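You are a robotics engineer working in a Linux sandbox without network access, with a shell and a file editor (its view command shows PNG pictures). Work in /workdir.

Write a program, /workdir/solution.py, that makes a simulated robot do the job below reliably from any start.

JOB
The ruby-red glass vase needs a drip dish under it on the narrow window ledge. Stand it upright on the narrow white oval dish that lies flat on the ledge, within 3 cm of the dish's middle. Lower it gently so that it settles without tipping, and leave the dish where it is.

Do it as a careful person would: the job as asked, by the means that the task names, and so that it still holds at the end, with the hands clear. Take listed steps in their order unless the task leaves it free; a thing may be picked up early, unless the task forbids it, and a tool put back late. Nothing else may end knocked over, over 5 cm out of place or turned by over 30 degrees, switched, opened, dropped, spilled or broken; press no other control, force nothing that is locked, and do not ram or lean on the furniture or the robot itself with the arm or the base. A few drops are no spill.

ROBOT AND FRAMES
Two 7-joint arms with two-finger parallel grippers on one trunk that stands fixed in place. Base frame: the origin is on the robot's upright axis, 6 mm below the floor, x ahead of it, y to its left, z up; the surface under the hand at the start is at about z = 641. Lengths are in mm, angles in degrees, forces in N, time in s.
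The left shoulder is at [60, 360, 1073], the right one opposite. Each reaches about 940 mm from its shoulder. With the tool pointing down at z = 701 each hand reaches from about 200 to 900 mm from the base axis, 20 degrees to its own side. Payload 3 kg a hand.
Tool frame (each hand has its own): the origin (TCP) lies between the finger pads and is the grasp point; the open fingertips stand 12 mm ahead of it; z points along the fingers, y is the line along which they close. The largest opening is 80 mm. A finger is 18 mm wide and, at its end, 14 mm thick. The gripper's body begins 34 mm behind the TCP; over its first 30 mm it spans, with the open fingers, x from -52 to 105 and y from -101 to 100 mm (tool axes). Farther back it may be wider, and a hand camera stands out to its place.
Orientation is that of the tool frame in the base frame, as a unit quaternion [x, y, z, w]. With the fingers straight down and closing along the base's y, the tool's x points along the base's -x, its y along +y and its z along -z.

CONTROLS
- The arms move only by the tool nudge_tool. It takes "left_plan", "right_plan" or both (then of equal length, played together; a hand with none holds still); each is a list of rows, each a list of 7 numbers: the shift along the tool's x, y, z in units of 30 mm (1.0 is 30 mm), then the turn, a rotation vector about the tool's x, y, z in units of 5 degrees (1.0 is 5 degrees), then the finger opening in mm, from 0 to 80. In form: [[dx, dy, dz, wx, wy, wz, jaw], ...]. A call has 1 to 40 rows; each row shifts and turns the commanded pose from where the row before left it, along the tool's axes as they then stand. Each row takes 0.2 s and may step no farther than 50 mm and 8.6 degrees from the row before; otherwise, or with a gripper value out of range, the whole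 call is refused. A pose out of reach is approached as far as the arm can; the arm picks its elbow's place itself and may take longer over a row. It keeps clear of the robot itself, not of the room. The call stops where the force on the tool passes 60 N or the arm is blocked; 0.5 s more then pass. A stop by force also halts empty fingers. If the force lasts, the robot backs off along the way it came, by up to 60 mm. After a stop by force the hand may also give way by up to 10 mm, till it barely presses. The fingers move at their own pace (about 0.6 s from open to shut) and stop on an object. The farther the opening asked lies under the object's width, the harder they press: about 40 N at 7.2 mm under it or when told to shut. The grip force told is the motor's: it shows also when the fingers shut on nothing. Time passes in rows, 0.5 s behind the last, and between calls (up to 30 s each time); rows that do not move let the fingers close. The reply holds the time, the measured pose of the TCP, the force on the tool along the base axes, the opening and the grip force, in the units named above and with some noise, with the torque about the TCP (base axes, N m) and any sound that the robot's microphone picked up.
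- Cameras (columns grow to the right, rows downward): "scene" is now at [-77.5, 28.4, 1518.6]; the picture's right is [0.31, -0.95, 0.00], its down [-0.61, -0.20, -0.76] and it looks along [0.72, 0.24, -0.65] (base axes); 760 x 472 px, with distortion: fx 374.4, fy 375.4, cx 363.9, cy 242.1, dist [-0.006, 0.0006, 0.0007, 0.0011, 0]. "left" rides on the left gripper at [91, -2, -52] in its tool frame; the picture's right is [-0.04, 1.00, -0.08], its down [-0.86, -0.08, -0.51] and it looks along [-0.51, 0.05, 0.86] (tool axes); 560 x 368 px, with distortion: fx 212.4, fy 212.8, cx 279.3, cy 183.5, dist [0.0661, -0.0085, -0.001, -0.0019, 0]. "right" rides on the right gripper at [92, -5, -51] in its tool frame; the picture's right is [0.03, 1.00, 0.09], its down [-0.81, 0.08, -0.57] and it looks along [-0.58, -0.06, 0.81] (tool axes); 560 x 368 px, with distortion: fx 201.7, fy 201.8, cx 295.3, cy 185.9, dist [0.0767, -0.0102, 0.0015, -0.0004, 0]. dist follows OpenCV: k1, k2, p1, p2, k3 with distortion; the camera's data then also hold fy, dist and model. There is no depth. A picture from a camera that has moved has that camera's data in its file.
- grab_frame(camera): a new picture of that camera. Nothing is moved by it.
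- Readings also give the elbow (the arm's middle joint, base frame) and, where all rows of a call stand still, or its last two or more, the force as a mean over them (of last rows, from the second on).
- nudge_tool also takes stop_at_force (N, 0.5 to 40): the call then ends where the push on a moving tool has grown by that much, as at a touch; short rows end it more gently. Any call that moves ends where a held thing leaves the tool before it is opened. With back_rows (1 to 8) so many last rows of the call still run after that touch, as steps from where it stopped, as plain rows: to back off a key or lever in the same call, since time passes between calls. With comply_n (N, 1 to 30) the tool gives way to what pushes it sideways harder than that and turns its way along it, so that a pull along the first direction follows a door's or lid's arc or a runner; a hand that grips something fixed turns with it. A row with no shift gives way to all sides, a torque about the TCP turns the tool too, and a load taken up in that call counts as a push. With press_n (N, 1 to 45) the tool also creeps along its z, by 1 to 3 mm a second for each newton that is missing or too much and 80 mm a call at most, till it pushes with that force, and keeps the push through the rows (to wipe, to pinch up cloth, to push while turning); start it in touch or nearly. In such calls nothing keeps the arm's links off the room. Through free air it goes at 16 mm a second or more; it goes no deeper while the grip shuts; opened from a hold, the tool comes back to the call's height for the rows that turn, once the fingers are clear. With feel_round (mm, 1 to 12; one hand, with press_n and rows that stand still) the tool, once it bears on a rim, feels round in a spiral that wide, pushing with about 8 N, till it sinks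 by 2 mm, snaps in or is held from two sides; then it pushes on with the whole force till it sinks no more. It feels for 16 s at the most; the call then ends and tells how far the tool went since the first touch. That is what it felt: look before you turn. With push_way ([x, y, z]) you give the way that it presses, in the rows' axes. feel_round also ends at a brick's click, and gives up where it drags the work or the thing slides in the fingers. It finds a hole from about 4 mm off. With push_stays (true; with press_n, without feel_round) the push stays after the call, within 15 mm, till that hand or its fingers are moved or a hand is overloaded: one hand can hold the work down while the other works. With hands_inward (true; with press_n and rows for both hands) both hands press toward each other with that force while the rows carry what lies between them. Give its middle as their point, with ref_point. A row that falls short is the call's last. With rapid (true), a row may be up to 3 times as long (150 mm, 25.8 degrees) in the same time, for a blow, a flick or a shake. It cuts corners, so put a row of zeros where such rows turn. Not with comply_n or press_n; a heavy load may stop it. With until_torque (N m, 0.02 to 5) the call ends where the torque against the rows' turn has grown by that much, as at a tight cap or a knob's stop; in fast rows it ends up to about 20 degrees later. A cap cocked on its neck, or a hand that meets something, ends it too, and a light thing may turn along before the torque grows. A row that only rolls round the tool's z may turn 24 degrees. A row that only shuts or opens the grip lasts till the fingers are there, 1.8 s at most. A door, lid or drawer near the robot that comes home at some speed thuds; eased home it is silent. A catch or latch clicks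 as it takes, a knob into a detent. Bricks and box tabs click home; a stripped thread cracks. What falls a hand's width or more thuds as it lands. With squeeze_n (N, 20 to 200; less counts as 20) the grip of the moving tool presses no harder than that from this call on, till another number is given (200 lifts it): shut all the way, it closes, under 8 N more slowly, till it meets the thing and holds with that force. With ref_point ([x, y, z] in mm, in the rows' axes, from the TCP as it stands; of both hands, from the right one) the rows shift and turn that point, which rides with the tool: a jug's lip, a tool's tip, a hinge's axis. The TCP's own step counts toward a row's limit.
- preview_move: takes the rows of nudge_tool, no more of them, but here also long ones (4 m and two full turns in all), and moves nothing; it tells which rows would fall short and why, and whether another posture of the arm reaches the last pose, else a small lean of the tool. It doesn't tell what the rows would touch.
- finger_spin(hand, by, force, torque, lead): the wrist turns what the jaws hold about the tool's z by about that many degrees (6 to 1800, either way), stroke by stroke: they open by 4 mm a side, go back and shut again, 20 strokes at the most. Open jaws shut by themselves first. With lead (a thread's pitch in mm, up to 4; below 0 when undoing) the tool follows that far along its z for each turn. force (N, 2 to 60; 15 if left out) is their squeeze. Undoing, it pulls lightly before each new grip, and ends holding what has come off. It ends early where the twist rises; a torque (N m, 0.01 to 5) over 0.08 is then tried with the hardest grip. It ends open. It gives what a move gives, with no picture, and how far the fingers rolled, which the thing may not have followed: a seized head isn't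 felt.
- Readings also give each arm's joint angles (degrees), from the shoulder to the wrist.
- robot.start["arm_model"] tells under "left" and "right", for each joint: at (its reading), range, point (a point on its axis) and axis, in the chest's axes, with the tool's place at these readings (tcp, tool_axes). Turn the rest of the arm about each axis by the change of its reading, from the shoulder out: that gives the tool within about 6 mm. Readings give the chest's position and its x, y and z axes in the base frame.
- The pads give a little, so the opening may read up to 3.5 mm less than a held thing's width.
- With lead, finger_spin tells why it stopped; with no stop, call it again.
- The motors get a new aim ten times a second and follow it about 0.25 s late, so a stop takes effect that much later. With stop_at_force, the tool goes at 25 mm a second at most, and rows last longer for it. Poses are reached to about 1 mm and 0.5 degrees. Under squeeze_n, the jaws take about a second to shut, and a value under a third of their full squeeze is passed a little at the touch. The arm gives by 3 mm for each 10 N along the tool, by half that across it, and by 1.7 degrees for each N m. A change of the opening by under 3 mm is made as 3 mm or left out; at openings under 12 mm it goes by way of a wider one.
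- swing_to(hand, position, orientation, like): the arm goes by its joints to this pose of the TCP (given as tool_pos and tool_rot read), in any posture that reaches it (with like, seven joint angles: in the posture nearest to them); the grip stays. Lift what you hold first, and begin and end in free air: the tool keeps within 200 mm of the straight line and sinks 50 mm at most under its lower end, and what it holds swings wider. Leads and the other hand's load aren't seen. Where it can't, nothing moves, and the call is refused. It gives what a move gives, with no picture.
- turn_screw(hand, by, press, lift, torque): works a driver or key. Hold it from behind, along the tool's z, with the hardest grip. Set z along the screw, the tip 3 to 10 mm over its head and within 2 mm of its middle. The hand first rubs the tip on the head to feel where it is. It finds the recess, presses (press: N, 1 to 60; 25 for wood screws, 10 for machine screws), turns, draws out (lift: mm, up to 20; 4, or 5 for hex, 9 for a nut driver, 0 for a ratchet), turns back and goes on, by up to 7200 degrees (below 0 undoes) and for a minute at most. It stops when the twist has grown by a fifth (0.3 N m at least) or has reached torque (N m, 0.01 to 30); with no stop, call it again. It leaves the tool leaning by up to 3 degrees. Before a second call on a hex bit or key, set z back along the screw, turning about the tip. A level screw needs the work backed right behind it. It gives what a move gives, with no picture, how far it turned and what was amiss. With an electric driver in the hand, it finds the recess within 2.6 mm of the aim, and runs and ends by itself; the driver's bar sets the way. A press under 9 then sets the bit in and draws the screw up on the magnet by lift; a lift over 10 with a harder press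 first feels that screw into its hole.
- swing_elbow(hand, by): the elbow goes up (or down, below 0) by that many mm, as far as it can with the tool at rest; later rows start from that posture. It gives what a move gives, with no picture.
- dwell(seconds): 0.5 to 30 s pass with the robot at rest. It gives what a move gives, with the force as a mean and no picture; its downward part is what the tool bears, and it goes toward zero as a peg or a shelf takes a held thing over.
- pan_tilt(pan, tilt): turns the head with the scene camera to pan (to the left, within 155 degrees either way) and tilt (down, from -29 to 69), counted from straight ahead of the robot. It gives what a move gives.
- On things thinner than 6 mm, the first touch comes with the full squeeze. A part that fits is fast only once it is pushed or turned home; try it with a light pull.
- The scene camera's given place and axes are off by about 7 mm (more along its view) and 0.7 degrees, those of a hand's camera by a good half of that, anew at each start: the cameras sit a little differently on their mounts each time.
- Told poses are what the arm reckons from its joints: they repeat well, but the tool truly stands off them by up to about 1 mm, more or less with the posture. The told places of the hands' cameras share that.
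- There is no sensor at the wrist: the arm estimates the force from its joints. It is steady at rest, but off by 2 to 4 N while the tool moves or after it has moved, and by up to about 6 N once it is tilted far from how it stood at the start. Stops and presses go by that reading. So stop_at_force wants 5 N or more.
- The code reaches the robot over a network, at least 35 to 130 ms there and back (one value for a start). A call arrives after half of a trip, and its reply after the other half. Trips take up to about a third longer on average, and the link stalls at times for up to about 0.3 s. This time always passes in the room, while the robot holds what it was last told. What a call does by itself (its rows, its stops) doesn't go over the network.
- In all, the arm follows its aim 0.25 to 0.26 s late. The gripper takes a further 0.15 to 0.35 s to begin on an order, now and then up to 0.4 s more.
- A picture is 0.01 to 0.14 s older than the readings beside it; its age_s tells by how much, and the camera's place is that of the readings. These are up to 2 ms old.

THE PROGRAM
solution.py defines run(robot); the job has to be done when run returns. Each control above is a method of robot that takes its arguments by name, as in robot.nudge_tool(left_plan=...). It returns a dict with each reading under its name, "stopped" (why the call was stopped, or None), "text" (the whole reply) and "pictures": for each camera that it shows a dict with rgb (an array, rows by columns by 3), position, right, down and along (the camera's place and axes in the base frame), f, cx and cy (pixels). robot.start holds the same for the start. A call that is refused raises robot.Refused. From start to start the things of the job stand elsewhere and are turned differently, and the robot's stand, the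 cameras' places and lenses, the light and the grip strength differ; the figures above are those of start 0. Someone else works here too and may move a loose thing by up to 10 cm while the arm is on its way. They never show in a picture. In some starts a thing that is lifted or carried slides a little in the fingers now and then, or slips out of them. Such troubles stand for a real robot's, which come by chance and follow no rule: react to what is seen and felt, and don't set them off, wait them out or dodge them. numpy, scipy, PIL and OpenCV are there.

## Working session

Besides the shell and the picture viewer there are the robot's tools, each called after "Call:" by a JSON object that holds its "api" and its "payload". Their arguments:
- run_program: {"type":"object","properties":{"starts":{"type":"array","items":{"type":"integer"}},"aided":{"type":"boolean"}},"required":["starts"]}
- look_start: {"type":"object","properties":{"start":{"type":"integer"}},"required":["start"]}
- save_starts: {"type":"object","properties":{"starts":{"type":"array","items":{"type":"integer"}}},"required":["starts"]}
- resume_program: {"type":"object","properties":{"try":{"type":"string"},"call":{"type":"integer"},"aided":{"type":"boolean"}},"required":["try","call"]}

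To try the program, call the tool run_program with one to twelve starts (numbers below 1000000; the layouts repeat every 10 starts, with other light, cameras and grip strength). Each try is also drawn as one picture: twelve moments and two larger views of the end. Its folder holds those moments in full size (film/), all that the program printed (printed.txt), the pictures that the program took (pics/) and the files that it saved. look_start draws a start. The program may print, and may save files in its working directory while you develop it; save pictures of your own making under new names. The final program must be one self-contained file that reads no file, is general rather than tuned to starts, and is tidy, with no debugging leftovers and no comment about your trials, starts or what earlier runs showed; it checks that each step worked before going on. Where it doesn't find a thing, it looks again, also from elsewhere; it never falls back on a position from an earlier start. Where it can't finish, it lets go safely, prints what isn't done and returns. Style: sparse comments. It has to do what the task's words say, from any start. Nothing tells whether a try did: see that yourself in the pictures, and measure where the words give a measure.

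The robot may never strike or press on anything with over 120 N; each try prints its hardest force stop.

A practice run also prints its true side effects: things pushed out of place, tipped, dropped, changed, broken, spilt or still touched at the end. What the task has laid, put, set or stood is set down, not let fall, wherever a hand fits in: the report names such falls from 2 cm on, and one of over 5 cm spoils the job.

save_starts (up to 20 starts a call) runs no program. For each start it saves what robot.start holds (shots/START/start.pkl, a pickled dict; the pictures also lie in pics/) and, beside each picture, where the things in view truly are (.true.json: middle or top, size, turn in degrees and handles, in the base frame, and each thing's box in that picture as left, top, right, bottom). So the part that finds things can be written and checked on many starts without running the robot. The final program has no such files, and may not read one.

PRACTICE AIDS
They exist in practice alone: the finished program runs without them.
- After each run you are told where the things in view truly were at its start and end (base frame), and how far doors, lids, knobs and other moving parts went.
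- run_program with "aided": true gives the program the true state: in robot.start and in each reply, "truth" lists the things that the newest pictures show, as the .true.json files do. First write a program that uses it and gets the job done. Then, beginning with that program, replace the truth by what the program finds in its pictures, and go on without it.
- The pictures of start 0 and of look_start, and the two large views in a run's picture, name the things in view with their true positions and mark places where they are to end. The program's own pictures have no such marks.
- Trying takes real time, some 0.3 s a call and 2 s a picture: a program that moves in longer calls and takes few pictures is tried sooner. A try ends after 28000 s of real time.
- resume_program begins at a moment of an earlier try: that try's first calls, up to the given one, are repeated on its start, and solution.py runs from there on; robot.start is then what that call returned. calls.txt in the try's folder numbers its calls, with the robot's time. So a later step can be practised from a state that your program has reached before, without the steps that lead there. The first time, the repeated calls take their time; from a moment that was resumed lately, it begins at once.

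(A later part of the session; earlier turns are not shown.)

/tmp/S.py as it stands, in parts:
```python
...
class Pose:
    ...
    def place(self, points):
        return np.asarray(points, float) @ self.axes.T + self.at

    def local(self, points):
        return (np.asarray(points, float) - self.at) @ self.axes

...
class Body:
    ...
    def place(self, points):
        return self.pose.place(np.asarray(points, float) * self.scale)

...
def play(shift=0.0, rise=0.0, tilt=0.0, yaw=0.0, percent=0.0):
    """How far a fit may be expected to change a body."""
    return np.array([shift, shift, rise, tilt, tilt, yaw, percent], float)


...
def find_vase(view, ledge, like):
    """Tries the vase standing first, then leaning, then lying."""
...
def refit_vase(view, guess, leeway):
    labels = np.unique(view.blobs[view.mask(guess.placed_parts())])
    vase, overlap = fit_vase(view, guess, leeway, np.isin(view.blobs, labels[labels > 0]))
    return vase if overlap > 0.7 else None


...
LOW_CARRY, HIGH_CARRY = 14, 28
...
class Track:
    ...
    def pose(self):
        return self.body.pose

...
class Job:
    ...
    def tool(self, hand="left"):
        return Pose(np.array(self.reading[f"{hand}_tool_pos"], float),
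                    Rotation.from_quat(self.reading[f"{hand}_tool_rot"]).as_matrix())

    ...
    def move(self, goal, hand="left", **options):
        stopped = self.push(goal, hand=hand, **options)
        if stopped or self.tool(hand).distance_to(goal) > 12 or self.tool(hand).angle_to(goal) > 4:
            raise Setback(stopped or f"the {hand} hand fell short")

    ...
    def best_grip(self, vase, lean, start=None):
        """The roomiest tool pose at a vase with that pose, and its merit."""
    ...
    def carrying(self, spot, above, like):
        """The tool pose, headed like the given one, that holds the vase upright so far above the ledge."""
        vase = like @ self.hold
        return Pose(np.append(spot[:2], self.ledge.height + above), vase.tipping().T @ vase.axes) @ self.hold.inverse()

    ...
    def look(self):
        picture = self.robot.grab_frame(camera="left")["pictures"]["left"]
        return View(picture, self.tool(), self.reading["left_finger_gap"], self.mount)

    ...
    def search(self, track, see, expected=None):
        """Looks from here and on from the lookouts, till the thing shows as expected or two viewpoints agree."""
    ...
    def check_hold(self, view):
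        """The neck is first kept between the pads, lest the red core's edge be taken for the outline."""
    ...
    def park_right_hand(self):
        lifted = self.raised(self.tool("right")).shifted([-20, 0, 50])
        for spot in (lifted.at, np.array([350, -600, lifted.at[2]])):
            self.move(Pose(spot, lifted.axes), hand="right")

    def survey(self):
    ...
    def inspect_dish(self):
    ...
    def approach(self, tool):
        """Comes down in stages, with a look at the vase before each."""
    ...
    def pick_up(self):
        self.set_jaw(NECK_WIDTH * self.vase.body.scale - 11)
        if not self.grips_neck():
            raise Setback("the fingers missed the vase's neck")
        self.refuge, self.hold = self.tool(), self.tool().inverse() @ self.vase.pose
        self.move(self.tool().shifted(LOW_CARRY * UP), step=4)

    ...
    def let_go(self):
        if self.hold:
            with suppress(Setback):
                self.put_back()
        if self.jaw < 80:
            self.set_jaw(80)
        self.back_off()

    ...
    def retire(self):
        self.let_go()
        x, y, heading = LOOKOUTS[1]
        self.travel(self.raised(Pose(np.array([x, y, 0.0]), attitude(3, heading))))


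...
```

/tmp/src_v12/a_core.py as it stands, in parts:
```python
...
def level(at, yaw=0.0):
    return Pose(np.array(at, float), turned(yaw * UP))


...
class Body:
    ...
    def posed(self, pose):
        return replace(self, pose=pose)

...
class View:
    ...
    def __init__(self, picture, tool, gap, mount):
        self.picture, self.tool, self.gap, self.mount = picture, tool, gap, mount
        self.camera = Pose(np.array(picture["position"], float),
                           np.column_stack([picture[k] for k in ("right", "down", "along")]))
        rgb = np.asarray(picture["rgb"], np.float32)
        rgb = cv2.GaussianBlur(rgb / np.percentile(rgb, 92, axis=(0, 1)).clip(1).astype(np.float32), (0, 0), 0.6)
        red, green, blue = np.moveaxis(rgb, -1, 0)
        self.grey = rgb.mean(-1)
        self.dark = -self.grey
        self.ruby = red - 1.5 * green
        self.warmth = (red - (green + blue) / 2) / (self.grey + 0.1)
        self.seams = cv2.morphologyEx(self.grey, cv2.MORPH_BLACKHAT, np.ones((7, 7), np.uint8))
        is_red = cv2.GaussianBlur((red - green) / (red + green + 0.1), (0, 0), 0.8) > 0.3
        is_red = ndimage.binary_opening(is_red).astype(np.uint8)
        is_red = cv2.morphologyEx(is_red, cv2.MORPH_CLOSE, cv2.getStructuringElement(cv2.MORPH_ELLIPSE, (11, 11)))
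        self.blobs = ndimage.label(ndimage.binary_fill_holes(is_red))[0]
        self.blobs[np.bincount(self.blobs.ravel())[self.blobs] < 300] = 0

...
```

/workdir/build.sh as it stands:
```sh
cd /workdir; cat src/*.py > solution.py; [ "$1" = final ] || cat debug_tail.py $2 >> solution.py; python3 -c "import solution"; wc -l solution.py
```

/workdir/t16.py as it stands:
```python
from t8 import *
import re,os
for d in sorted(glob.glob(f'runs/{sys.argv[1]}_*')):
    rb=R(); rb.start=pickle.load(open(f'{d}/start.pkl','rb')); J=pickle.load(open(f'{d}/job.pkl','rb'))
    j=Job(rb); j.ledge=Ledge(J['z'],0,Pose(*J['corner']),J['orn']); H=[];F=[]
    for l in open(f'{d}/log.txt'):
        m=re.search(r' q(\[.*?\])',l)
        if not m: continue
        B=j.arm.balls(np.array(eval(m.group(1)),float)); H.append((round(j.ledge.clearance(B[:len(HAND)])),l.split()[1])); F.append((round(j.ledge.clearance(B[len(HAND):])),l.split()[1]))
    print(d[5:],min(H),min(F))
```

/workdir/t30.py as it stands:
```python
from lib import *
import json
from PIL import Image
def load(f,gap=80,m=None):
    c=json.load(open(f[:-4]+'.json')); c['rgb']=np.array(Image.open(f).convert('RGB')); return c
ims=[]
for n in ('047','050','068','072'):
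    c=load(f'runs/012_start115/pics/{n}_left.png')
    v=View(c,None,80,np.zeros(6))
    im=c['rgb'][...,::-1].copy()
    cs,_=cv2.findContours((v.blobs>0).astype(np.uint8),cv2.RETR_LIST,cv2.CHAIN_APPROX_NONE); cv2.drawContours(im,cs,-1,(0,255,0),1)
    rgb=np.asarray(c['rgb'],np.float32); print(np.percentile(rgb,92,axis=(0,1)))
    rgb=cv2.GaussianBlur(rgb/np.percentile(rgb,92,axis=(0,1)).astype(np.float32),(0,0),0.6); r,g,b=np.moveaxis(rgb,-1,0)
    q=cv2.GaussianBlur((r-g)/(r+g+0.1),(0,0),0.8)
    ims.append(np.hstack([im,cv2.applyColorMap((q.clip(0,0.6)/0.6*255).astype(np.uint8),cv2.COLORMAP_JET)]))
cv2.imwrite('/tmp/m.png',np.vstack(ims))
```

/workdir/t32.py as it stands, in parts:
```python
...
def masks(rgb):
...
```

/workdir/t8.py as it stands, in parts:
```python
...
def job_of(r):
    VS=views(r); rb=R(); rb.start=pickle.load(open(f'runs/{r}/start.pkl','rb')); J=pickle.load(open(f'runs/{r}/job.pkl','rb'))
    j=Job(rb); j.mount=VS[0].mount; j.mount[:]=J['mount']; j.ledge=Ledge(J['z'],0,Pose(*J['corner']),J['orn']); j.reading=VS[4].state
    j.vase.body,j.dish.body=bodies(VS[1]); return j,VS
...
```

View /tmp/m.png

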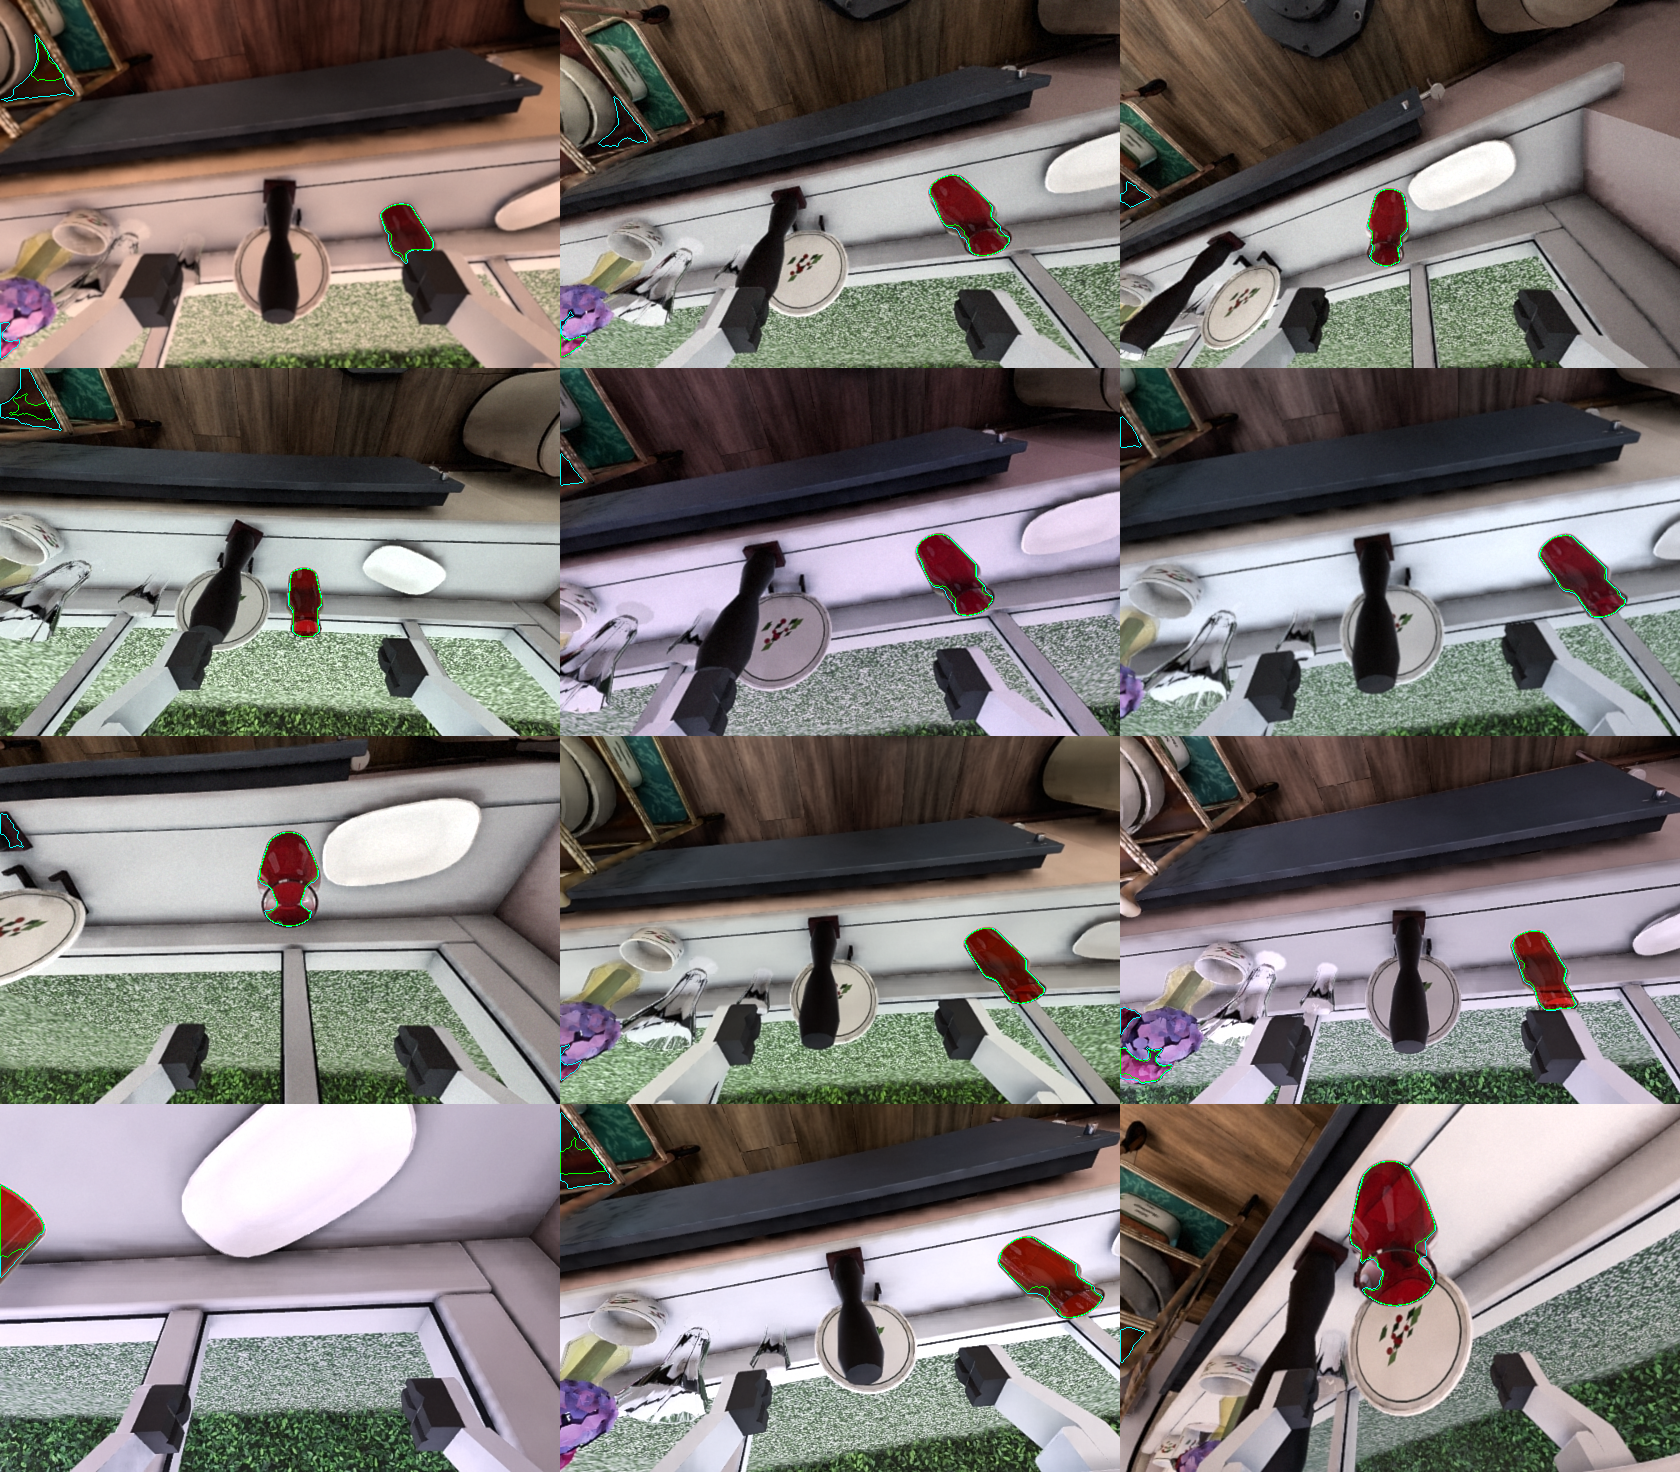

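```bash
cd /workdir && python3 - <<'E'
p='src/a_core.py'; s=open(p).read()
a='''        is_red = cv2.GaussianBlur((red - green) / (red + green + 0.1), (0, 0), 0.8) > 0.3
        is_red = ndimage.binary_opening(is_red).astype(np.uint8)
'''
b='''        redness = cv2.GaussianBlur((red - green) / (red + green + 0.1), (0, 0), 0.8)
        vivid, dull = (ndimage.binary_opening(redness > least) for least in (0.4, 0.22))
        is_red = ndimage.binary_propagation(vivid, mask=dull).astype(np.uint8)
'''
assert s.count(a)==1; open(p,'w').write(s.replace(a,b))
E
cat > t33.py <<'E'
from t8 import *
from t32 import masks
from multiprocessing import Pool
def one(r):
    j,VS=job_of(r); out=[]
    for i,v in enumerate(VS):
        if 'ruby vase' not in v.T or v.gap<70: continue
        a=v.T['ruby vase']; row=[r,i,v.tag]
        if a['tilt']>2: continue
        for B in (masks(v.picture['rgb'])[0][0],v.blobs):
            v.blobs=B; f=find_vase(v,j.ledge,j.vase.body)
            if f is not None and f.pose.tilt<12:
                z=j.ledge.height+(5 if a['foot_top_z'][0]>j.ledge.height+2.5 else 0)
                f=refit_vase(v,f.posed(level([*f.pose.at[:2],z])),play(10,0)) or f
            row.append(np.nan if f is None else round(float(np.linalg.norm(f.pose.at[:2]-a['centre'][:2])),1))
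        out.append(row)
    return out
if __name__=='__main__':
    with Pool(2) as P: res=sum(P.map(one,[f'005_start{s}' for s in range(30,40)]+[f'004_start{s}' for s in range(20,30)]),[])
    E=np.array([r[3:] for r in res],float); print(len(E),'missed',np.isnan(E).sum(0),'median',np.nanmedian(E,0),'>5',(E>5).sum(0))
    for r,e in zip(res,E):
        if np.isnan(e[0])!=np.isnan(e[1]) or abs(e[0]-e[1])>2: print(r)
E
OMP_NUM_THREADS=1 timeout 575 python3 t33.py; python3 t30.py
```

```text
[193. 211. 211.]
[171. 187. 187.]
[178. 196. 196.]
[196. 215. 215.]multiprocessing.pool.RemoteTraceback: 
"""
Traceback (most recent call last):
  File "/workdir/t33.py", line 5, in one
    j,VS=job_of(r); out=[]
         ~~~~~~^^^
  File "/workdir/t8.py", line 4, in job_of
    VS=views(r); rb=R(); rb.start=pickle.load(open(f'runs/{r}/start.pkl','rb')); J=pickle.load(open(f'runs/{r}/job.pkl','rb'))
                                                                                               ~~~~^^^^^^^^^^^^^^^^^^^^^^^^^^
FileNotFoundError: [Errno 2] No such file or directory: 'runs/004_start20/job.pkl'
"""

The above exception was the direct cause of the following exception:

Traceback (most recent call last):
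  File "/workdir/t33.py", line 19, in <module>
    with Pool(2) as P: res=sum(P.map(one,[f'005_start{s}' for s in range(30,40)]+[f'004_start{s}' for s in range(20,30)]),[])
                               ~~~~~^^^^^^^^^^^^^^^^^^^^^^^^^^^^^^^^^^^^^^^^^^^^^^^^^^^^^^^^^^^^^^^^^^^^^^^^^^^^^^^^^^^^^
FileNotFoundError: [Errno 2] No such file or directory: 'runs/004_start20/job.pkl'
```

View /tmp/m.png

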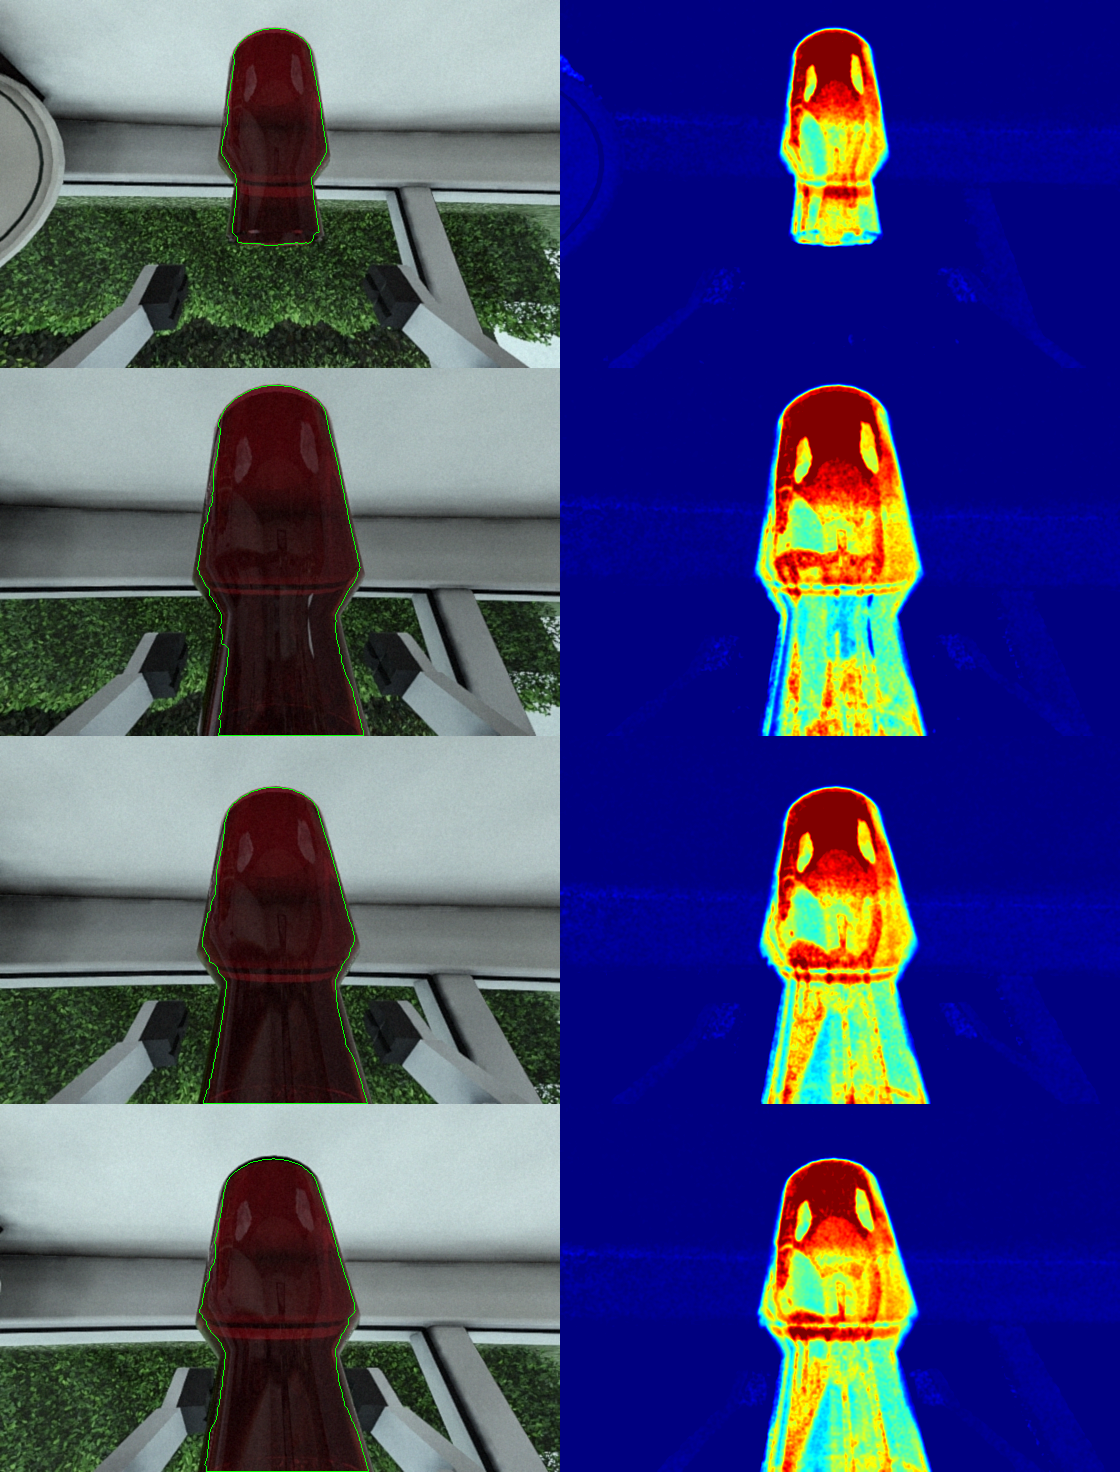

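```bash
cd /workdir && sed -i "s/\[f'004_start{s}' for s in range(20,30)\]/[f'007_start{s}' for s in range(50,60)]/" t33.py && OMP_NUM_THREADS=1 timeout 575 python3 t33.py
```

```text
333 missed [24 24] median [0.8 0.8] >5 [4 4]
['007_start53', 5, 'inspect_dish/search', 85.1, 41.3]
['007_start55', 0, 'survey/look_from', 72.5, 79.6]
```

```bash
cd /workdir && cat > t34.py <<'E'
from t32 import *
res=[]
for f in sorted(glob.glob('runs/01[12]_*/pics/*_left.png')+glob.glob('runs/00[3457]_*/pics/*_left.png')):
    (A,B),q,br=masks(Image.open(f).convert('RGB'))
    if not A.any(): continue
    c=np.bincount(A.ravel()); c[0]=0; m=A==c.argmax()
    if m.sum()>1200: res.append((round(float(ndimage.minimum_filter(q,3)[m].max()),2),int(m.sum()),f))
res.sort(); [print(r) for r in res[:10]]
E
OMP_NUM_THREADS=1 timeout 575 python3 t34.py
```

```text
(0.55, 4615, 'runs/007_start51/pics/050_left.png')
(0.55, 4892, 'runs/007_start51/pics/008_left.png')
(0.56, 2508, 'runs/007_start51/pics/011_left.png')
(0.56, 2515, 'runs/007_start51/pics/000_left.png')
(0.56, 2949, 'runs/007_start51/pics/006_left.png')
(0.57, 4692, 'runs/007_start51/pics/054_left.png')
(0.57, 31797, 'runs/007_start51/pics/033_left.png')
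(0.58, 2662, 'runs/007_start51/pics/013_left.png')
(0.58, 14934, 'runs/007_start51/pics/031_left.png')
(0.58, 28154, 'runs/012_start117/pics/063_left.png')
```

```bash
cd /workdir && cat > /tmp/inj2.py <<'E'

_real=_run
def _run(robot):
    j=Job(robot); j.park_right_hand(); j.survey(); j.inspect_dish()
    for _ in range(4):
        try:
            j.lean=35; j.approach(j.best_grip(j.vase.pose,35)[0]); j.pick_up(); v=j.check_hold(j.look())
            c=j.ledge.corner; x,y,_z=c.local(v.at); spot=c.place([122,y+10,0])
            j.move(j.carrying(spot,LOW_CARRY,j.best_grip(level(spot),35)[0]),step=10,turn=3,stop_at_force=12)
            j.refuge=j.tool(); break
        except Setback as e:
            print('prep',e); j.let_go(); j.search(j.vase,j.see_vase)
    j.retire(); print('prepared')
    robot.start={**robot.start,**j.reading}
    _real(robot); print('lean',robot.job.lean)
E
bash build.sh dev /tmp/inj2.py
```

```text
1065 solution.py
```

Call:
{"api": "run_program", "payload": {"starts": [30,32,33,35,36,51], "aided": true}}

```text
start 30: the program ran to its end; ended at 199 s after 128 calls; force stops 0; side effects: none; picture: runs/013_start30/film.png
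truly, at the start (base frame, mm): ruby vase middle [606.0, -26.0, 708.0], turned 140.0 degrees; sandwich dish middle [583.0, 180.0, 651.0], turned -142.0 degrees; carved candlestick middle [533.0, -341.0, 754.0], turned -177.0 degrees; show plate middle [644.0, -327.0, 732.0], turned -97.0 degrees; plate easel middle [626.0, -325.0, 701.0], turned -97.0 degrees; sugar tab of the shopping reminder middle [485.0, 537.0, 1256.0], turned to 0.0 degrees (shut 0.0, open 150.0); soda tab of the shopping reminder middle [485.0, 537.0, 1292.0], turned to 0.0 degrees (shut 0.0, open 150.0); soap tab of the shopping reminder middle [480.0, 503.0, 1329.0], turned to 150.0 degrees (shut 0.0, open 150.0)
truly, at the end (base frame, mm): ruby vase middle [583.0, 180.0, 713.0], turned 139.0 degrees; sandwich dish middle [583.0, 180.0, 651.0], turned -143.0 degrees; cut glass vase middle [609.0, -638.0, 720.0], turned -127.0 degrees; hydrangea posy middle [626.0, -802.0, 754.0], turned -177.0 degrees; carved candlestick middle [533.0, -341.0, 754.0], turned -177.0 degrees; ramekin middle [562.0, -701.0, 662.0], turned -92.0 degrees; nectarine middle [285.0, -839.0, 651.0], turned 11.0 degrees
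truly, parts that move: sugar tab of the shopping reminder turns from 0 (shut) to 150 (open) degrees: 0 at the start, 0 to 0 on the way, 0 at the end; soda tab of the shopping reminder turns from 0 (shut) to 150 (open) degrees: 0 at the start, 0 to 0 on the way, 0 at the end; soap tab of the shopping reminder turns from 0 (shut) to 150 (open) degrees: 150 at the start, 150 to 150 on the way, 150 at the end; radiator bleed knob turns from 0 (shut) to 90 (open) degrees: -0 at the start, -0 to -0 on the way, -0 at the end
prep the vase isn't where it was
prepared
Setback: the vase has slid in the fingers.
Done: the vase stands upright, 0 mm from the dish's middle.
lean 20

start 32: the program ran to its end; ended at 148 s after 97 calls; force stops 0; side effects: none; picture: runs/013_start32/film.png
truly, at the start (base frame, mm): ruby vase middle [627.0, 34.0, 701.0], turned 128.0 degrees; sandwich dish middle [621.0, 300.0, 644.0], turned 175.0 degrees; yeast tab of the shopping reminder middle [505.0, 575.0, 1102.0], turned to 0.0 degrees (shut 0.0, open 150.0); carved candlestick middle [577.0, -301.0, 750.0], turned -176.0 degrees; show plate middle [687.0, -285.0, 725.0], turned -96.0 degrees; milk tab of the shopping reminder middle [496.0, 710.0, 1102.0], turned to 0.0 degrees (shut 0.0, open 150.0); plate easel middle [669.0, -283.0, 694.0], turned -96.0 degrees
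truly, at the end (base frame, mm): ruby vase middle [621.0, 299.0, 706.0], turned 137.0 degrees; sandwich dish middle [621.0, 300.0, 644.0], turned 175.0 degrees; hydrangea posy middle [681.0, -760.0, 747.0], turned -176.0 degrees; nectarine middle [341.0, -810.0, 631.0], turned 12.0 degrees; nectarine middle [272.0, -815.0, 631.0], turned 59.0 degrees; nectarine middle [347.0, -890.0, 676.0], turned -161.0 degrees; ramekin middle [609.0, -648.0, 654.0], turned -86.0 degrees; nectarine middle [277.0, -895.0, 676.0], turned 153.0 degrees
truly, parts that move: yeast tab of the shopping reminder turns from 0 (shut) to 150 (open) degrees: 0 at the start, 0 to 0 on the way, 0 at the end; milk tab of the shopping reminder turns from 0 (shut) to 150 (open) degrees: 0 at the start, 0 to 0 on the way, 0 at the end; radiator bleed knob turns from 0 (shut) to 90 (open) degrees: -0 at the start, -0 to -0 on the way, -0 at the end
prepared
Done: the vase stands upright, 1 mm from the dish's middle.
lean 27

start 33: the program ran to its end; ended at 70 s after 37 calls; force stops 0; side effects: none; picture: runs/013_start33/film.png
truly, at the start (base frame, mm): ruby vase middle [549.0, 15.0, 707.0], turned -180.0 degrees; sandwich dish middle [564.0, 212.0, 649.0], turned -20.0 degrees; sugar tab of the shopping reminder middle [515.0, 522.0, 1254.0], turned to 0.0 degrees (shut 0.0, open 150.0); carved candlestick middle [488.0, -357.0, 768.0], turned 178.0 degrees; soda tab of the shopping reminder middle [515.0, 522.0, 1291.0], turned to 0.0 degrees (shut 0.0, open 150.0); show plate middle [599.0, -353.0, 731.0], turned -102.0 degrees; soap tab of the shopping reminder middle [507.0, 489.0, 1327.0], turned to 150.0 degrees (shut 0.0, open 150.0); plate easel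 middle [581.0, -349.0, 700.0], turned -102.0 degrees; salt tab of the shopping reminder middle [515.0, 522.0, 1364.0], turned to 0.0 degrees (shut 0.0, open 150.0)
truly, at the end (base frame, mm): ruby vase middle [629.0, 23.0, 707.0], turned -143.0 degrees; sandwich dish middle [564.0, 212.0, 649.0], turned -20.0 degrees; hydrangea posy middle [540.0, -824.0, 753.0], turned 178.0 degrees; cut glass vase middle [546.0, -654.0, 719.0], turned 138.0 degrees; carved candlestick middle [488.0, -357.0, 768.0], turned 178.0 degrees; ramekin middle [481.0, -705.0, 660.0], turned -92.0 degrees; posy vase middle [594.0, -524.0, 685.0], turned -153.0 degrees
truly, parts that move: sugar tab of the shopping reminder turns from 0 (shut) to 150 (open) degrees: 0 at the start, 0 to 0 on the way, 0 at the end; soda tab of the shopping reminder turns from 0 (shut) to 150 (open) degrees: 0 at the start, 0 to 0 on the way, 0 at the end; soap tab of the shopping reminder turns from 0 (shut) to 150 (open) degrees: 150 at the start, 150 to 150 on the way, 150 at the end; salt tab of the shopping reminder turns from 0 (shut) to 150 (open) degrees: 0 at the start, 0 to 0 on the way, 0 at the end; radiator bleed knob turns from 0 (shut) to 90 (open) degrees: -0 at the start, -0 to -0 on the way, -0 at the end
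Traceback (most recent call last):
  File "solution.py", line 1044, in run
    try: _run(spy)
         ~~~~^^^^^
  File "solution.py", line 1063, in _run
    j.retire(); print('prepared')
    ~~~~~~~~^^
  File "solution.py", line 1000, in retire
    self.travel(self.raised(Pose(np.array([x, y, 0.0]), attitude(3, heading))))
    ~~~~~~~~~~~^^^^^^^^^^^^^^^^^^^^^^^^^^^^^^^^^^^^^^^^^^^^^^^^^^^^^^^^^^^^^^^^
  File "solution.py", line 681, in travel
    self.move(pose)
    ~~~~~~~~~^^^^^^
  File "solution.py", line 656, in move
    raise Setback(stopped or f"the {hand} hand fell short")
<run_path>.Setback: the left hand fell short

start 35: the program ran to its end; ended at 214 s after 123 calls; force stops 0; side effects: none; picture: runs/013_start35/film.png
truly, at the start (base frame, mm): ruby vase middle [643.0, -125.0, 702.0], turned 125.0 degrees; sandwich dish middle [591.0, 326.0, 645.0], turned -36.0 degrees; carved candlestick middle [528.0, -252.0, 764.0], turned 178.0 degrees; show plate middle [642.0, -303.0, 726.0], turned -99.0 degrees; plate easel middle [624.0, -300.0, 695.0], turned -99.0 degrees; soda tab of the shopping reminder middle [511.0, 567.0, 1286.0], turned to 0.0 degrees (shut 0.0, open 150.0); soap tab of the shopping reminder middle [505.0, 533.0, 1323.0], turned to 150.0 degrees (shut 0.0, open 150.0); posy vase middle [666.0, -479.0, 680.0], turned -128.0 degrees; salt tab of the shopping reminder middle [511.0, 567.0, 1359.0], turned to 0.0 degrees (shut 0.0, open 150.0)
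truly, at the end (base frame, mm): ruby vase middle [591.0, 325.0, 707.0], turned -171.0 degrees; sandwich dish middle [591.0, 326.0, 645.0], turned -36.0 degrees; hydrangea posy middle [608.0, -777.0, 748.0], turned -179.0 degrees; carved candlestick middle [528.0, -252.0, 764.0], turned 178.0 degrees; cut glass vase middle [596.0, -606.0, 714.0], turned 162.0 degrees; ramekin middle [543.0, -661.0, 656.0], turned -89.0 degrees; nectarine middle [265.0, -806.0, 639.0], turned 9.0 degrees; nectarine middle [266.0, -883.0, 682.0], turned -164.0 degrees
truly, parts that move: soda tab of the shopping reminder turns from 0 (shut) to 150 (open) degrees: 0 at the start, 0 to 0 on the way, 0 at the end; soap tab of the shopping reminder turns from 0 (shut) to 150 (open) degrees: 150 at the start, 150 to 150 on the way, 150 at the end; salt tab of the shopping reminder turns from 0 (shut) to 150 (open) degrees: 0 at the start, 0 to 0 on the way, 0 at the end; radiator bleed knob turns from 0 (shut) to 90 (open) degrees: -0 at the start, -0 to -0 on the way, -0 at the end
prepared
Setback: there is no room for the hand at the dish.
Done: the vase stands upright, 1 mm from the dish's middle.
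lean 20

start 36: the program ran to its end; ended at 66 s after 38 calls; force stops 0; side effects: none; picture: runs/013_start36/film.png
truly, at the start (base frame, mm): ruby vase middle [558.0, 55.0, 703.0], turned 70.0 degrees; sandwich dish middle [518.0, 286.0, 645.0], turned 12.0 degrees; carved candlestick middle [537.0, -258.0, 746.0], turned -174.0 degrees; show plate middle [646.0, -237.0, 727.0], turned -94.0 degrees; plate easel middle [628.0, -236.0, 696.0], turned -94.0 degrees; radiator bleed knob middle [403.0, 222.0, 478.0], turned to -0.0 degrees (shut 0.0, open 90.0)
truly, at the end (base frame, mm): ruby vase middle [628.0, 72.0, 703.0], turned 111.0 degrees; sandwich dish middle [518.0, 286.0, 645.0], turned 12.0 degrees; hydrangea posy middle [660.0, -712.0, 749.0], turned -174.0 degrees; nectarine middle [323.0, -772.0, 641.0], turned 14.0 degrees; carved candlestick middle [537.0, -258.0, 746.0], turned -174.0 degrees; nectarine middle [332.0, -855.0, 687.0], turned -158.0 degrees; nectarine middle [251.0, -780.0, 641.0], turned 61.0 degrees; nectarine middle [260.0, -863.0, 687.0], turned 155.0 degrees; cut glass vase middle [650.0, -541.0, 715.0], turned 138.0 degrees; nectarine middle [367.0, -830.0, 641.0], turned -32.0 degrees; ramekin middle [602.0, -630.0, 656.0], turned -48.0 degrees; nectarine middle [294.0, -838.0, 641.0], turned 108.0 degrees
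truly, parts that move: radiator bleed knob turns from 0 (shut) to 90 (open) degrees: -0 at the start, -0 to -0 on the way, -0 at the end
Traceback (most recent call last):
  File "solution.py", line 1044, in run
    try: _run(spy)
         ~~~~^^^^^
  File "solution.py", line 1063, in _run
    j.retire(); print('prepared')
    ~~~~~~~~^^
  File "solution.py", line 1000, in retire
    self.travel(self.raised(Pose(np.array([x, y, 0.0]), attitude(3, heading))))
    ~~~~~~~~~~~^^^^^^^^^^^^^^^^^^^^^^^^^^^^^^^^^^^^^^^^^^^^^^^^^^^^^^^^^^^^^^^^
  File "solution.py", line 681, in travel
    self.move(pose)
    ~~~~~~~~~^^^^^^
  File "solution.py", line 656, in move
    raise Setback(stopped or f"the {hand} hand fell short")
<run_path>.Setback: the left hand fell short

start 51: the program ran to its end; ended at 261 s after 163 calls; force stops 0; side effects: none; picture: runs/013_start51/film.png
truly, at the start (base frame, mm): ruby vase middle [579.0, -192.0, 706.0], turned 79.0 degrees; sandwich dish middle [667.0, 245.0, 649.0], turned -171.0 degrees; carved candlestick middle [545.0, -361.0, 762.0], turned -178.0 degrees; show plate middle [658.0, -340.0, 731.0], turned -103.0 degrees; plate easel middle [640.0, -336.0, 699.0], turned -103.0 degrees; posy vase middle [650.0, -514.0, 684.0], turned 129.0 degrees
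truly, at the end (base frame, mm): ruby vase middle [667.0, 245.0, 711.0], turned 92.0 degrees; sandwich dish middle [667.0, 245.0, 649.0], turned -171.0 degrees; hydrangea posy middle [597.0, -811.0, 753.0], turned 177.0 degrees; carved candlestick middle [545.0, -361.0, 762.0], turned -178.0 degrees; cut glass vase middle [618.0, -653.0, 718.0], turned -159.0 degrees; ramekin middle [547.0, -711.0, 660.0], turned -141.0 degrees; nectarine middle [253.0, -824.0, 630.0], turned 5.0 degrees
truly, parts that move: radiator bleed knob turns from 0 (shut) to 90 (open) degrees: -0 at the start, -0 to -0 on the way, -0 at the end
prepared
Setback: the vase has slid in the fingers.
Setback: the vase has slid in the fingers.
Setback: the vase has slid in the fingers.
Done: the vase stands upright, 0 mm from the dish's middle.
lean 20
```

```bash
cd /workdir && for s in 33 36; do echo == $s; grep ' q\[' runs/013_start$s/log.txt | tail -16 | sed 's/ F\[.*\] gap/ gap/' | cut -c1-200; done; echo == 35; grep -E ' q\[|lean' runs/013_start35/log.txt | sed 's/ F\[.*\] gap/ gap/; s/.*\(lean [0-9A-Za-z]*\).*/\1/' | uniq | awk '/^lean/{l=$0;next}{print l, $0}' | sed -n 24,75p | cut -c1-170; python3 -c "
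import pickle; s=pickle.load(open('runs/013_start33/start.pkl','rb')); print(s['arm_model']['left']['range'])"; python3 t16.py 013
```

```text
== 33
30.1 approach/travel [558.1, 213.6, 953.2] gap 80.1 0.1 q[-7, 2, 23, 138, -5, 33, 18] None
32.6 approach/travel [469.3, 79.2, 952.4] gap 80.1 0.1 q[23, 2, 24, 143, 96, -6, -90] None
33.8 approach/travel [469.8, 79.3, 900.6] gap 80.1 0.1 q[44, 10, -3, 133, 143, -2, -141] None
37.3 approach [498.5, 54.4, 846.0] gap 80.1 0.0 q[49, 22, -9, 125, 147, 3, -144] None
40.4 approach [523.9, 36.0, 801.9] gap 80.1 0.0 q[51, 32, -10, 118, 144, 6, -138] None
45.5 approach [548.5, 15.8, 756.7] gap 80.1 0.1 q[51, 42, -11, 109, 146, 6, -138] None
46.6 approach [548.9, 15.8, 756.7] gap 80.1 0.0 q[51, 42, -11, 109, 146, 6, -138] None
48.2 pick_up/set_jaw [548.7, 16.6, 756.7] gap 55.1 46.6 q[50, 42, -11, 109, 145, 7, -138] None
49.7 pick_up [548.6, 16.2, 771.1] gap 55.1 47.0 q[50, 40, -10, 110, 144, 5, -137] None
53.7  [627.6, 23.0, 768.9] gap 55.1 46.7 q[56, 57, -18, 83, 148, -18, -105] None
58.2 retire/let_go/put_back [626.7, 23.3, 756.7] gap 55.1 46.8 q[56, 59, -19, 83, 147, -17, -103] stopped in row 20 (left hand): the force on the tool changed by as much as was asked; the commanded po
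59.7 retire/let_go/set_jaw [626.8, 23.2, 756.8] gap 80.1 0.0 q[56, 59, -19, 83, 147, -17, -103] None
64.4 retire/let_go/back_off [567.0, 25.1, 838.4] gap 80.1 0.2 q[67, 43, -24, 100, 145, -18, -99] None
66.0 retire/travel [566.6, 25.0, 953.5] gap 80.1 0.1 q[56, 30, -13, 99, 143, -30, -107] None
68.0 retire/travel [358.2, 33.0, 950.9] gap 80.1 0.0 q[98, 12, -29, 135, 123, -33, -63] None
69.5 retire/travel [358.9, 45.3, 949.2] gap 80.1 0.0 q[103, 15, -48, 125, 164, -33, -105] None
== 36
31.5 approach/travel [516.1, 285.3, 947.6] gap 79.9 0.1 q[-4, -6, 14, 149, -2, 30, 18] None
34.1 approach/travel [479.6, 117.2, 948.2] gap 79.9 0.1 q[44, 0, -3, 146, 96, -2, -94] None
35.1 approach/travel [478.8, 117.8, 896.8] gap 79.9 0.1 q[46, 8, -9, 138, 134, 2, -134] None
38.6 approach [508.1, 95.3, 842.0] gap 79.9 0.1 q[49, 21, -13, 130, 140, 7, -138] None
41.8 approach [534.5, 75.2, 797.3] gap 79.9 0.0 q[47, 31, -11, 122, 140, 9, -138] None
46.4 approach [558.2, 55.4, 752.5] gap 79.9 0.0 q[47, 40, -11, 113, 142, 10, -139] None
47.5 approach [557.2, 57.1, 753.7] gap 79.9 0.0 q[48, 40, -12, 113, 143, 10, -139] None
48.9 pick_up/set_jaw [557.4, 56.7, 753.3] gap 54.7 61.9 q[48, 40, -12, 113, 143, 10, -139] None
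50.3 pick_up [557.6, 56.1, 767.2] gap 54.7 61.7 q[47, 38, -11, 114, 141, 8, -138] None
54.1  [627.2, 73.4, 768.9] gap 55.4 61.9 q[57, 56, -23, 88, 150, -18, -99] None
55.5 retire/let_go/put_back [627.7, 73.9, 768.9] gap 55.4 62.4 q[56, 56, -21, 89, 143, -18, -93] stopped in row 4 (left hand): the force on the tool changed by as much as was asked; the commanded pose
57.0 retire/let_go/set_jaw [627.6, 72.9, 768.9] gap 79.9 0.0 q[56, 56, -21, 89, 143, -18, -93] None
61.0 retire/let_go/back_off [578.5, 67.1, 837.8] gap 79.9 0.1 q[64, 43, -24, 102, 141, -20, -90] None
62.4 retire/travel [577.5, 68.0, 948.1] gap 79.9 0.1 q[54, 30, -13, 101, 140, -32, -99] None
64.6 retire/travel [361.1, 41.8, 947.8] gap 79.9 0.1 q[112, 20, -47, 130, 140, -33, -72] None
65.6 retire/travel [360.6, 46.7, 947.4] gap 79.9 0.0 q[112, 20, -55, 125, 164, -33, -98] None
== 35
lean 35 67.8 retire/travel [594.8, -105.2, 948.4] gap 79.9 0.0 q[25, 28, 18, 106, -62, 29, 83] None
lean 35 70.2 retire/travel [389.9, 60.5, 948.4] gap 79.9 0.0 q[14, -8, 29, 148, 2, 37, 56] None
lean None 71.1 survey/look_from/travel [389.4, 59.8, 956.6] gap 79.9 0.0 q[14, -9, 29, 147, 3, 39, 56] None
lean None 72.9 survey/look_from/travel [390.4, 230.1, 956.2] gap 79.9 0.0 q[14, -25, 8, 164, 5, 38, 3] None
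lean None 75.0 survey/look_from/travel [390.5, 60.2, 955.8] gap 79.9 0.1 q[14, -9, 30, 147, 3, 39, 56] None
lean None 77.2 survey/look_from/travel [388.5, -120.4, 955.9] gap 79.9 0.0 q[20, 16, 37, 120, -17, 47, 63] None
lean None 80.9 survey/<genexpr>/look_from/travel [390.6, -269.6, 955.9] gap 79.9 0.1 q[38, 39, 32, 86, -25, 61, 76] None
lean None 87.9 inspect_dish/travel [581.5, 314.3, 948.0] gap 79.9 0.0 q[-2, 4, 8, 135, -11, 36, 60] None
lean None 88.7 inspect_dish/travel [580.0, 314.0, 921.0] gap 79.9 0.1 q[-2, 7, 8, 136, -13, 33, 62] None
lean None 93.6 inspect_dish [589.7, 324.6, 821.7] gap 79.9 0.0 q[-3, 22, 6, 134, -23, 21, 69] None
lean None 95.8 inspect_dish/back_off [587.1, 322.2, 853.9] gap 79.9 0.1 q[-4, 17, 8, 135, -20, 25, 67] None
lean 27 99.1 approach/travel [588.1, 322.1, 947.7] gap 79.9 0.0 q[-6, 5, 11, 134, -12, 37, 60] None
lean 27 102.7 approach/travel [574.6, -115.2, 947.9] gap 79.9 0.1 q[26, 29, 21, 103, -49, 40, 80] None
lean 27 103.8 approach/travel [574.6, -114.1, 907.1] gap 79.9 0.1 q[28, 33, 18, 104, -53, 36, 84] None
lean 27 107.2 approach [603.1, -116.1, 849.8] gap 79.9 0.0 q[29, 42, 15, 97, -56, 33, 86] None
lean 27 110.4 approach [629.4, -115.2, 799.6] gap 79.9 0.1 q[30, 50, 13, 90, -57, 31, 84] None
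lean 27 115.1 approach [652.7, -115.0, 753.5] gap 79.9 0.0 q[30, 59, 12, 81, -59, 30, 84] None
lean 27 116.3 approach [653.6, -115.0, 752.5] gap 79.9 0.1 q[30, 59, 12, 81, -59, 30, 84] None
lean 27 118.0 pick_up/set_jaw [653.7, -115.0, 752.6] gap 54.3 51.9 q[29, 59, 13, 81, -58, 30, 83] None
lean 27 119.4 pick_up [654.0, -114.5, 767.1] gap 54.3 51.7 q[29, 57, 13, 82, -58, 31, 83] None
lean 27 125.0 let_go/put_back [652.7, -114.5, 753.0] gap 54.3 51.6 q[30, 59, 12, 81, -58, 30, 84] stopped in row 20 (left hand): the force on the tool changed by as much 
lean 27 126.5 let_go/set_jaw [652.7, -114.5, 753.0] gap 79.9 0.0 q[30, 59, 12, 81, -58, 30, 84] None
lean 27 131.2 let_go/back_off [606.4, -115.0, 843.1] gap 79.9 0.0 q[30, 43, 14, 96, -56, 32, 85] None
lean 27 133.2 search/<genexpr>/look_from/travel [606.5, -115.0, 949.1] gap 79.9 0.0 q[26, 32, 19, 98, -47, 39, 76] None
lean 27 136.6 search/<genexpr>/look_from/travel [388.0, 228.7, 948.4] gap 79.9 0.1 q[9, -25, 15, 165, 10, 36, 0] None
lean 27 139.7 search/<genexpr>/look_from/travel [389.8, 60.5, 949.5] gap 79.9 0.1 q[6, -9, 37, 147, 4, 38, 56] None
lean 20 144.2 approach/travel [592.8, -115.9, 950.0] gap 79.9 0.0 q[20, 33, 28, 97, -42, 44, 71] None
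lean 20 145.3 approach/travel [593.0, -114.2, 916.5] gap 79.9 0.1 q[20, 37, 28, 97, -46, 43, 74] None
lean 20 148.8 approach [614.4, -115.6, 854.7] gap 79.9 0.0 q[22, 45, 24, 92, -49, 39, 75] None
lean 20 151.9 approach [634.9, -113.7, 802.4] gap 79.9 0.1 q[24, 52, 21, 86, -51, 37, 75] None
lean 20 156.7 approach [653.7, -114.0, 750.6] gap 79.9 0.0 q[24, 61, 20, 78, -53, 36, 74] None
lean 20 157.8 approach [653.7, -114.0, 750.6] gap 79.9 0.0 q[24, 61, 20, 78, -53, 36, 74] None
lean 20 159.4 pick_up/set_jaw [653.8, -113.9, 751.7] gap 54.3 52.2 q[24, 61, 20, 78, -52, 36, 74] None
lean 20 160.9 pick_up [653.9, -114.0, 765.0] gap 54.3 51.5 q[24, 59, 20, 79, -52, 36, 74] None
lean 20 165.8 carry [641.9, -35.3, 766.0] gap 54.3 52.2 q[19, 50, 17, 96, -55, 27, 77] None
lean 20 170.5 carry [629.6, 44.2, 764.7] gap 54.3 52.2 q[16, 44, 12, 107, -58, 24, 90] None
lean 20 175.3 carry [619.8, 123.1, 766.0] gap 54.3 52.0 q[14, 38, 8, 116, -58, 22, 98] None
lean 20 179.5 carry [608.1, 199.6, 765.6] gap 54.3 52.2 q[11, 34, 4, 122, -59, 20, 106] None
lean 20 181.3 carry [607.7, 200.4, 778.4] gap 54.3 51.7 q[10, 32, 4, 123, -58, 20, 104] None
lean 20 182.7 carry [605.9, 218.4, 778.2] gap 54.3 51.9 q[10, 32, 3, 124, -58, 20, 106] None
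lean 20 184.5 carry [601.7, 237.7, 779.2] gap 54.3 52.2 q[9, 31, 2, 126, -58, 20, 107] None
lean 20 186.2 carry [600.0, 257.6, 779.6] gap 54.3 52.1 q[9, 30, 1, 127, -58, 20, 108] None
lean 20 188.1 carry [597.1, 278.2, 778.8] gap 54.3 51.6 q[8, 30, -1, 128, -57, 19, 110] None
lean 20 190.1 carry [593.8, 298.1, 778.5] gap 54.3 52.2 q[7, 29, -2, 129, -57, 18, 110] None
lean 20 192.1 carry [592.1, 317.2, 778.6] gap 54.3 51.8 q[6, 29, -3, 130, -56, 18, 111] None
lean 20 194.0 carry [591.1, 323.8, 779.9] gap 54.3 51.7 q[6, 28, -3, 130, -56, 18, 111] None
lean 20 196.1 set_down [590.5, 324.1, 774.7] gap 54.3 51.4 q[5, 29, -2, 130, -58, 19, 113] None
lean 20 198.8 set_down [590.7, 324.2, 761.4] gap 54.3 52.4 q[6, 31, -3, 128, -60, 18, 115] None
lean 20 202.2 set_down [590.8, 324.3, 756.9] gap 54.3 52.2 q[6, 32, -4, 128, -60, 18, 115] stopped in row 13 (left hand): the force on the tool changed by as much as was 
lean 20 203.9 let_go/set_jaw [590.9, 324.2, 757.0] gap 79.9 0.1 q[6, 32, -4, 128, -60, 17, 115] None
lean 20 208.4 let_go/back_off [571.2, 297.5, 847.6] gap 79.9 0.0 q[5, 16, 3, 136, -48, 25, 106] None
lean 20 209.8 retire/let_go/back_off [569.6, 294.7, 853.6] gap 79.9 0.0 q[5, 15, 3, 137, -47, 26, 105] None
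[[-164.0, 164.0], [-99.0, 99.0], [-164.0, 164.0], [6.0, 174.0], [-164.0, 164.0], [-33.0, 179.0], [-209.0, 119.0]]
013_start30 (14, 'pick_up/set_jaw') (77, 'let_go/set_jaw')
013_start32 (16, 'park_right_hand') (12, 'let_go/set_jaw')
013_start33 (33, 'retire/let_go/put_back') (39, 'retire/let_go/put_back')
013_start35 (6, 'pick_up') (28, 'let_go/set_jaw')
013_start36 (12, 'park_right_hand') (44, '[627.2,')
013_start51 (5, 'approach') (27, 'set_down')
```

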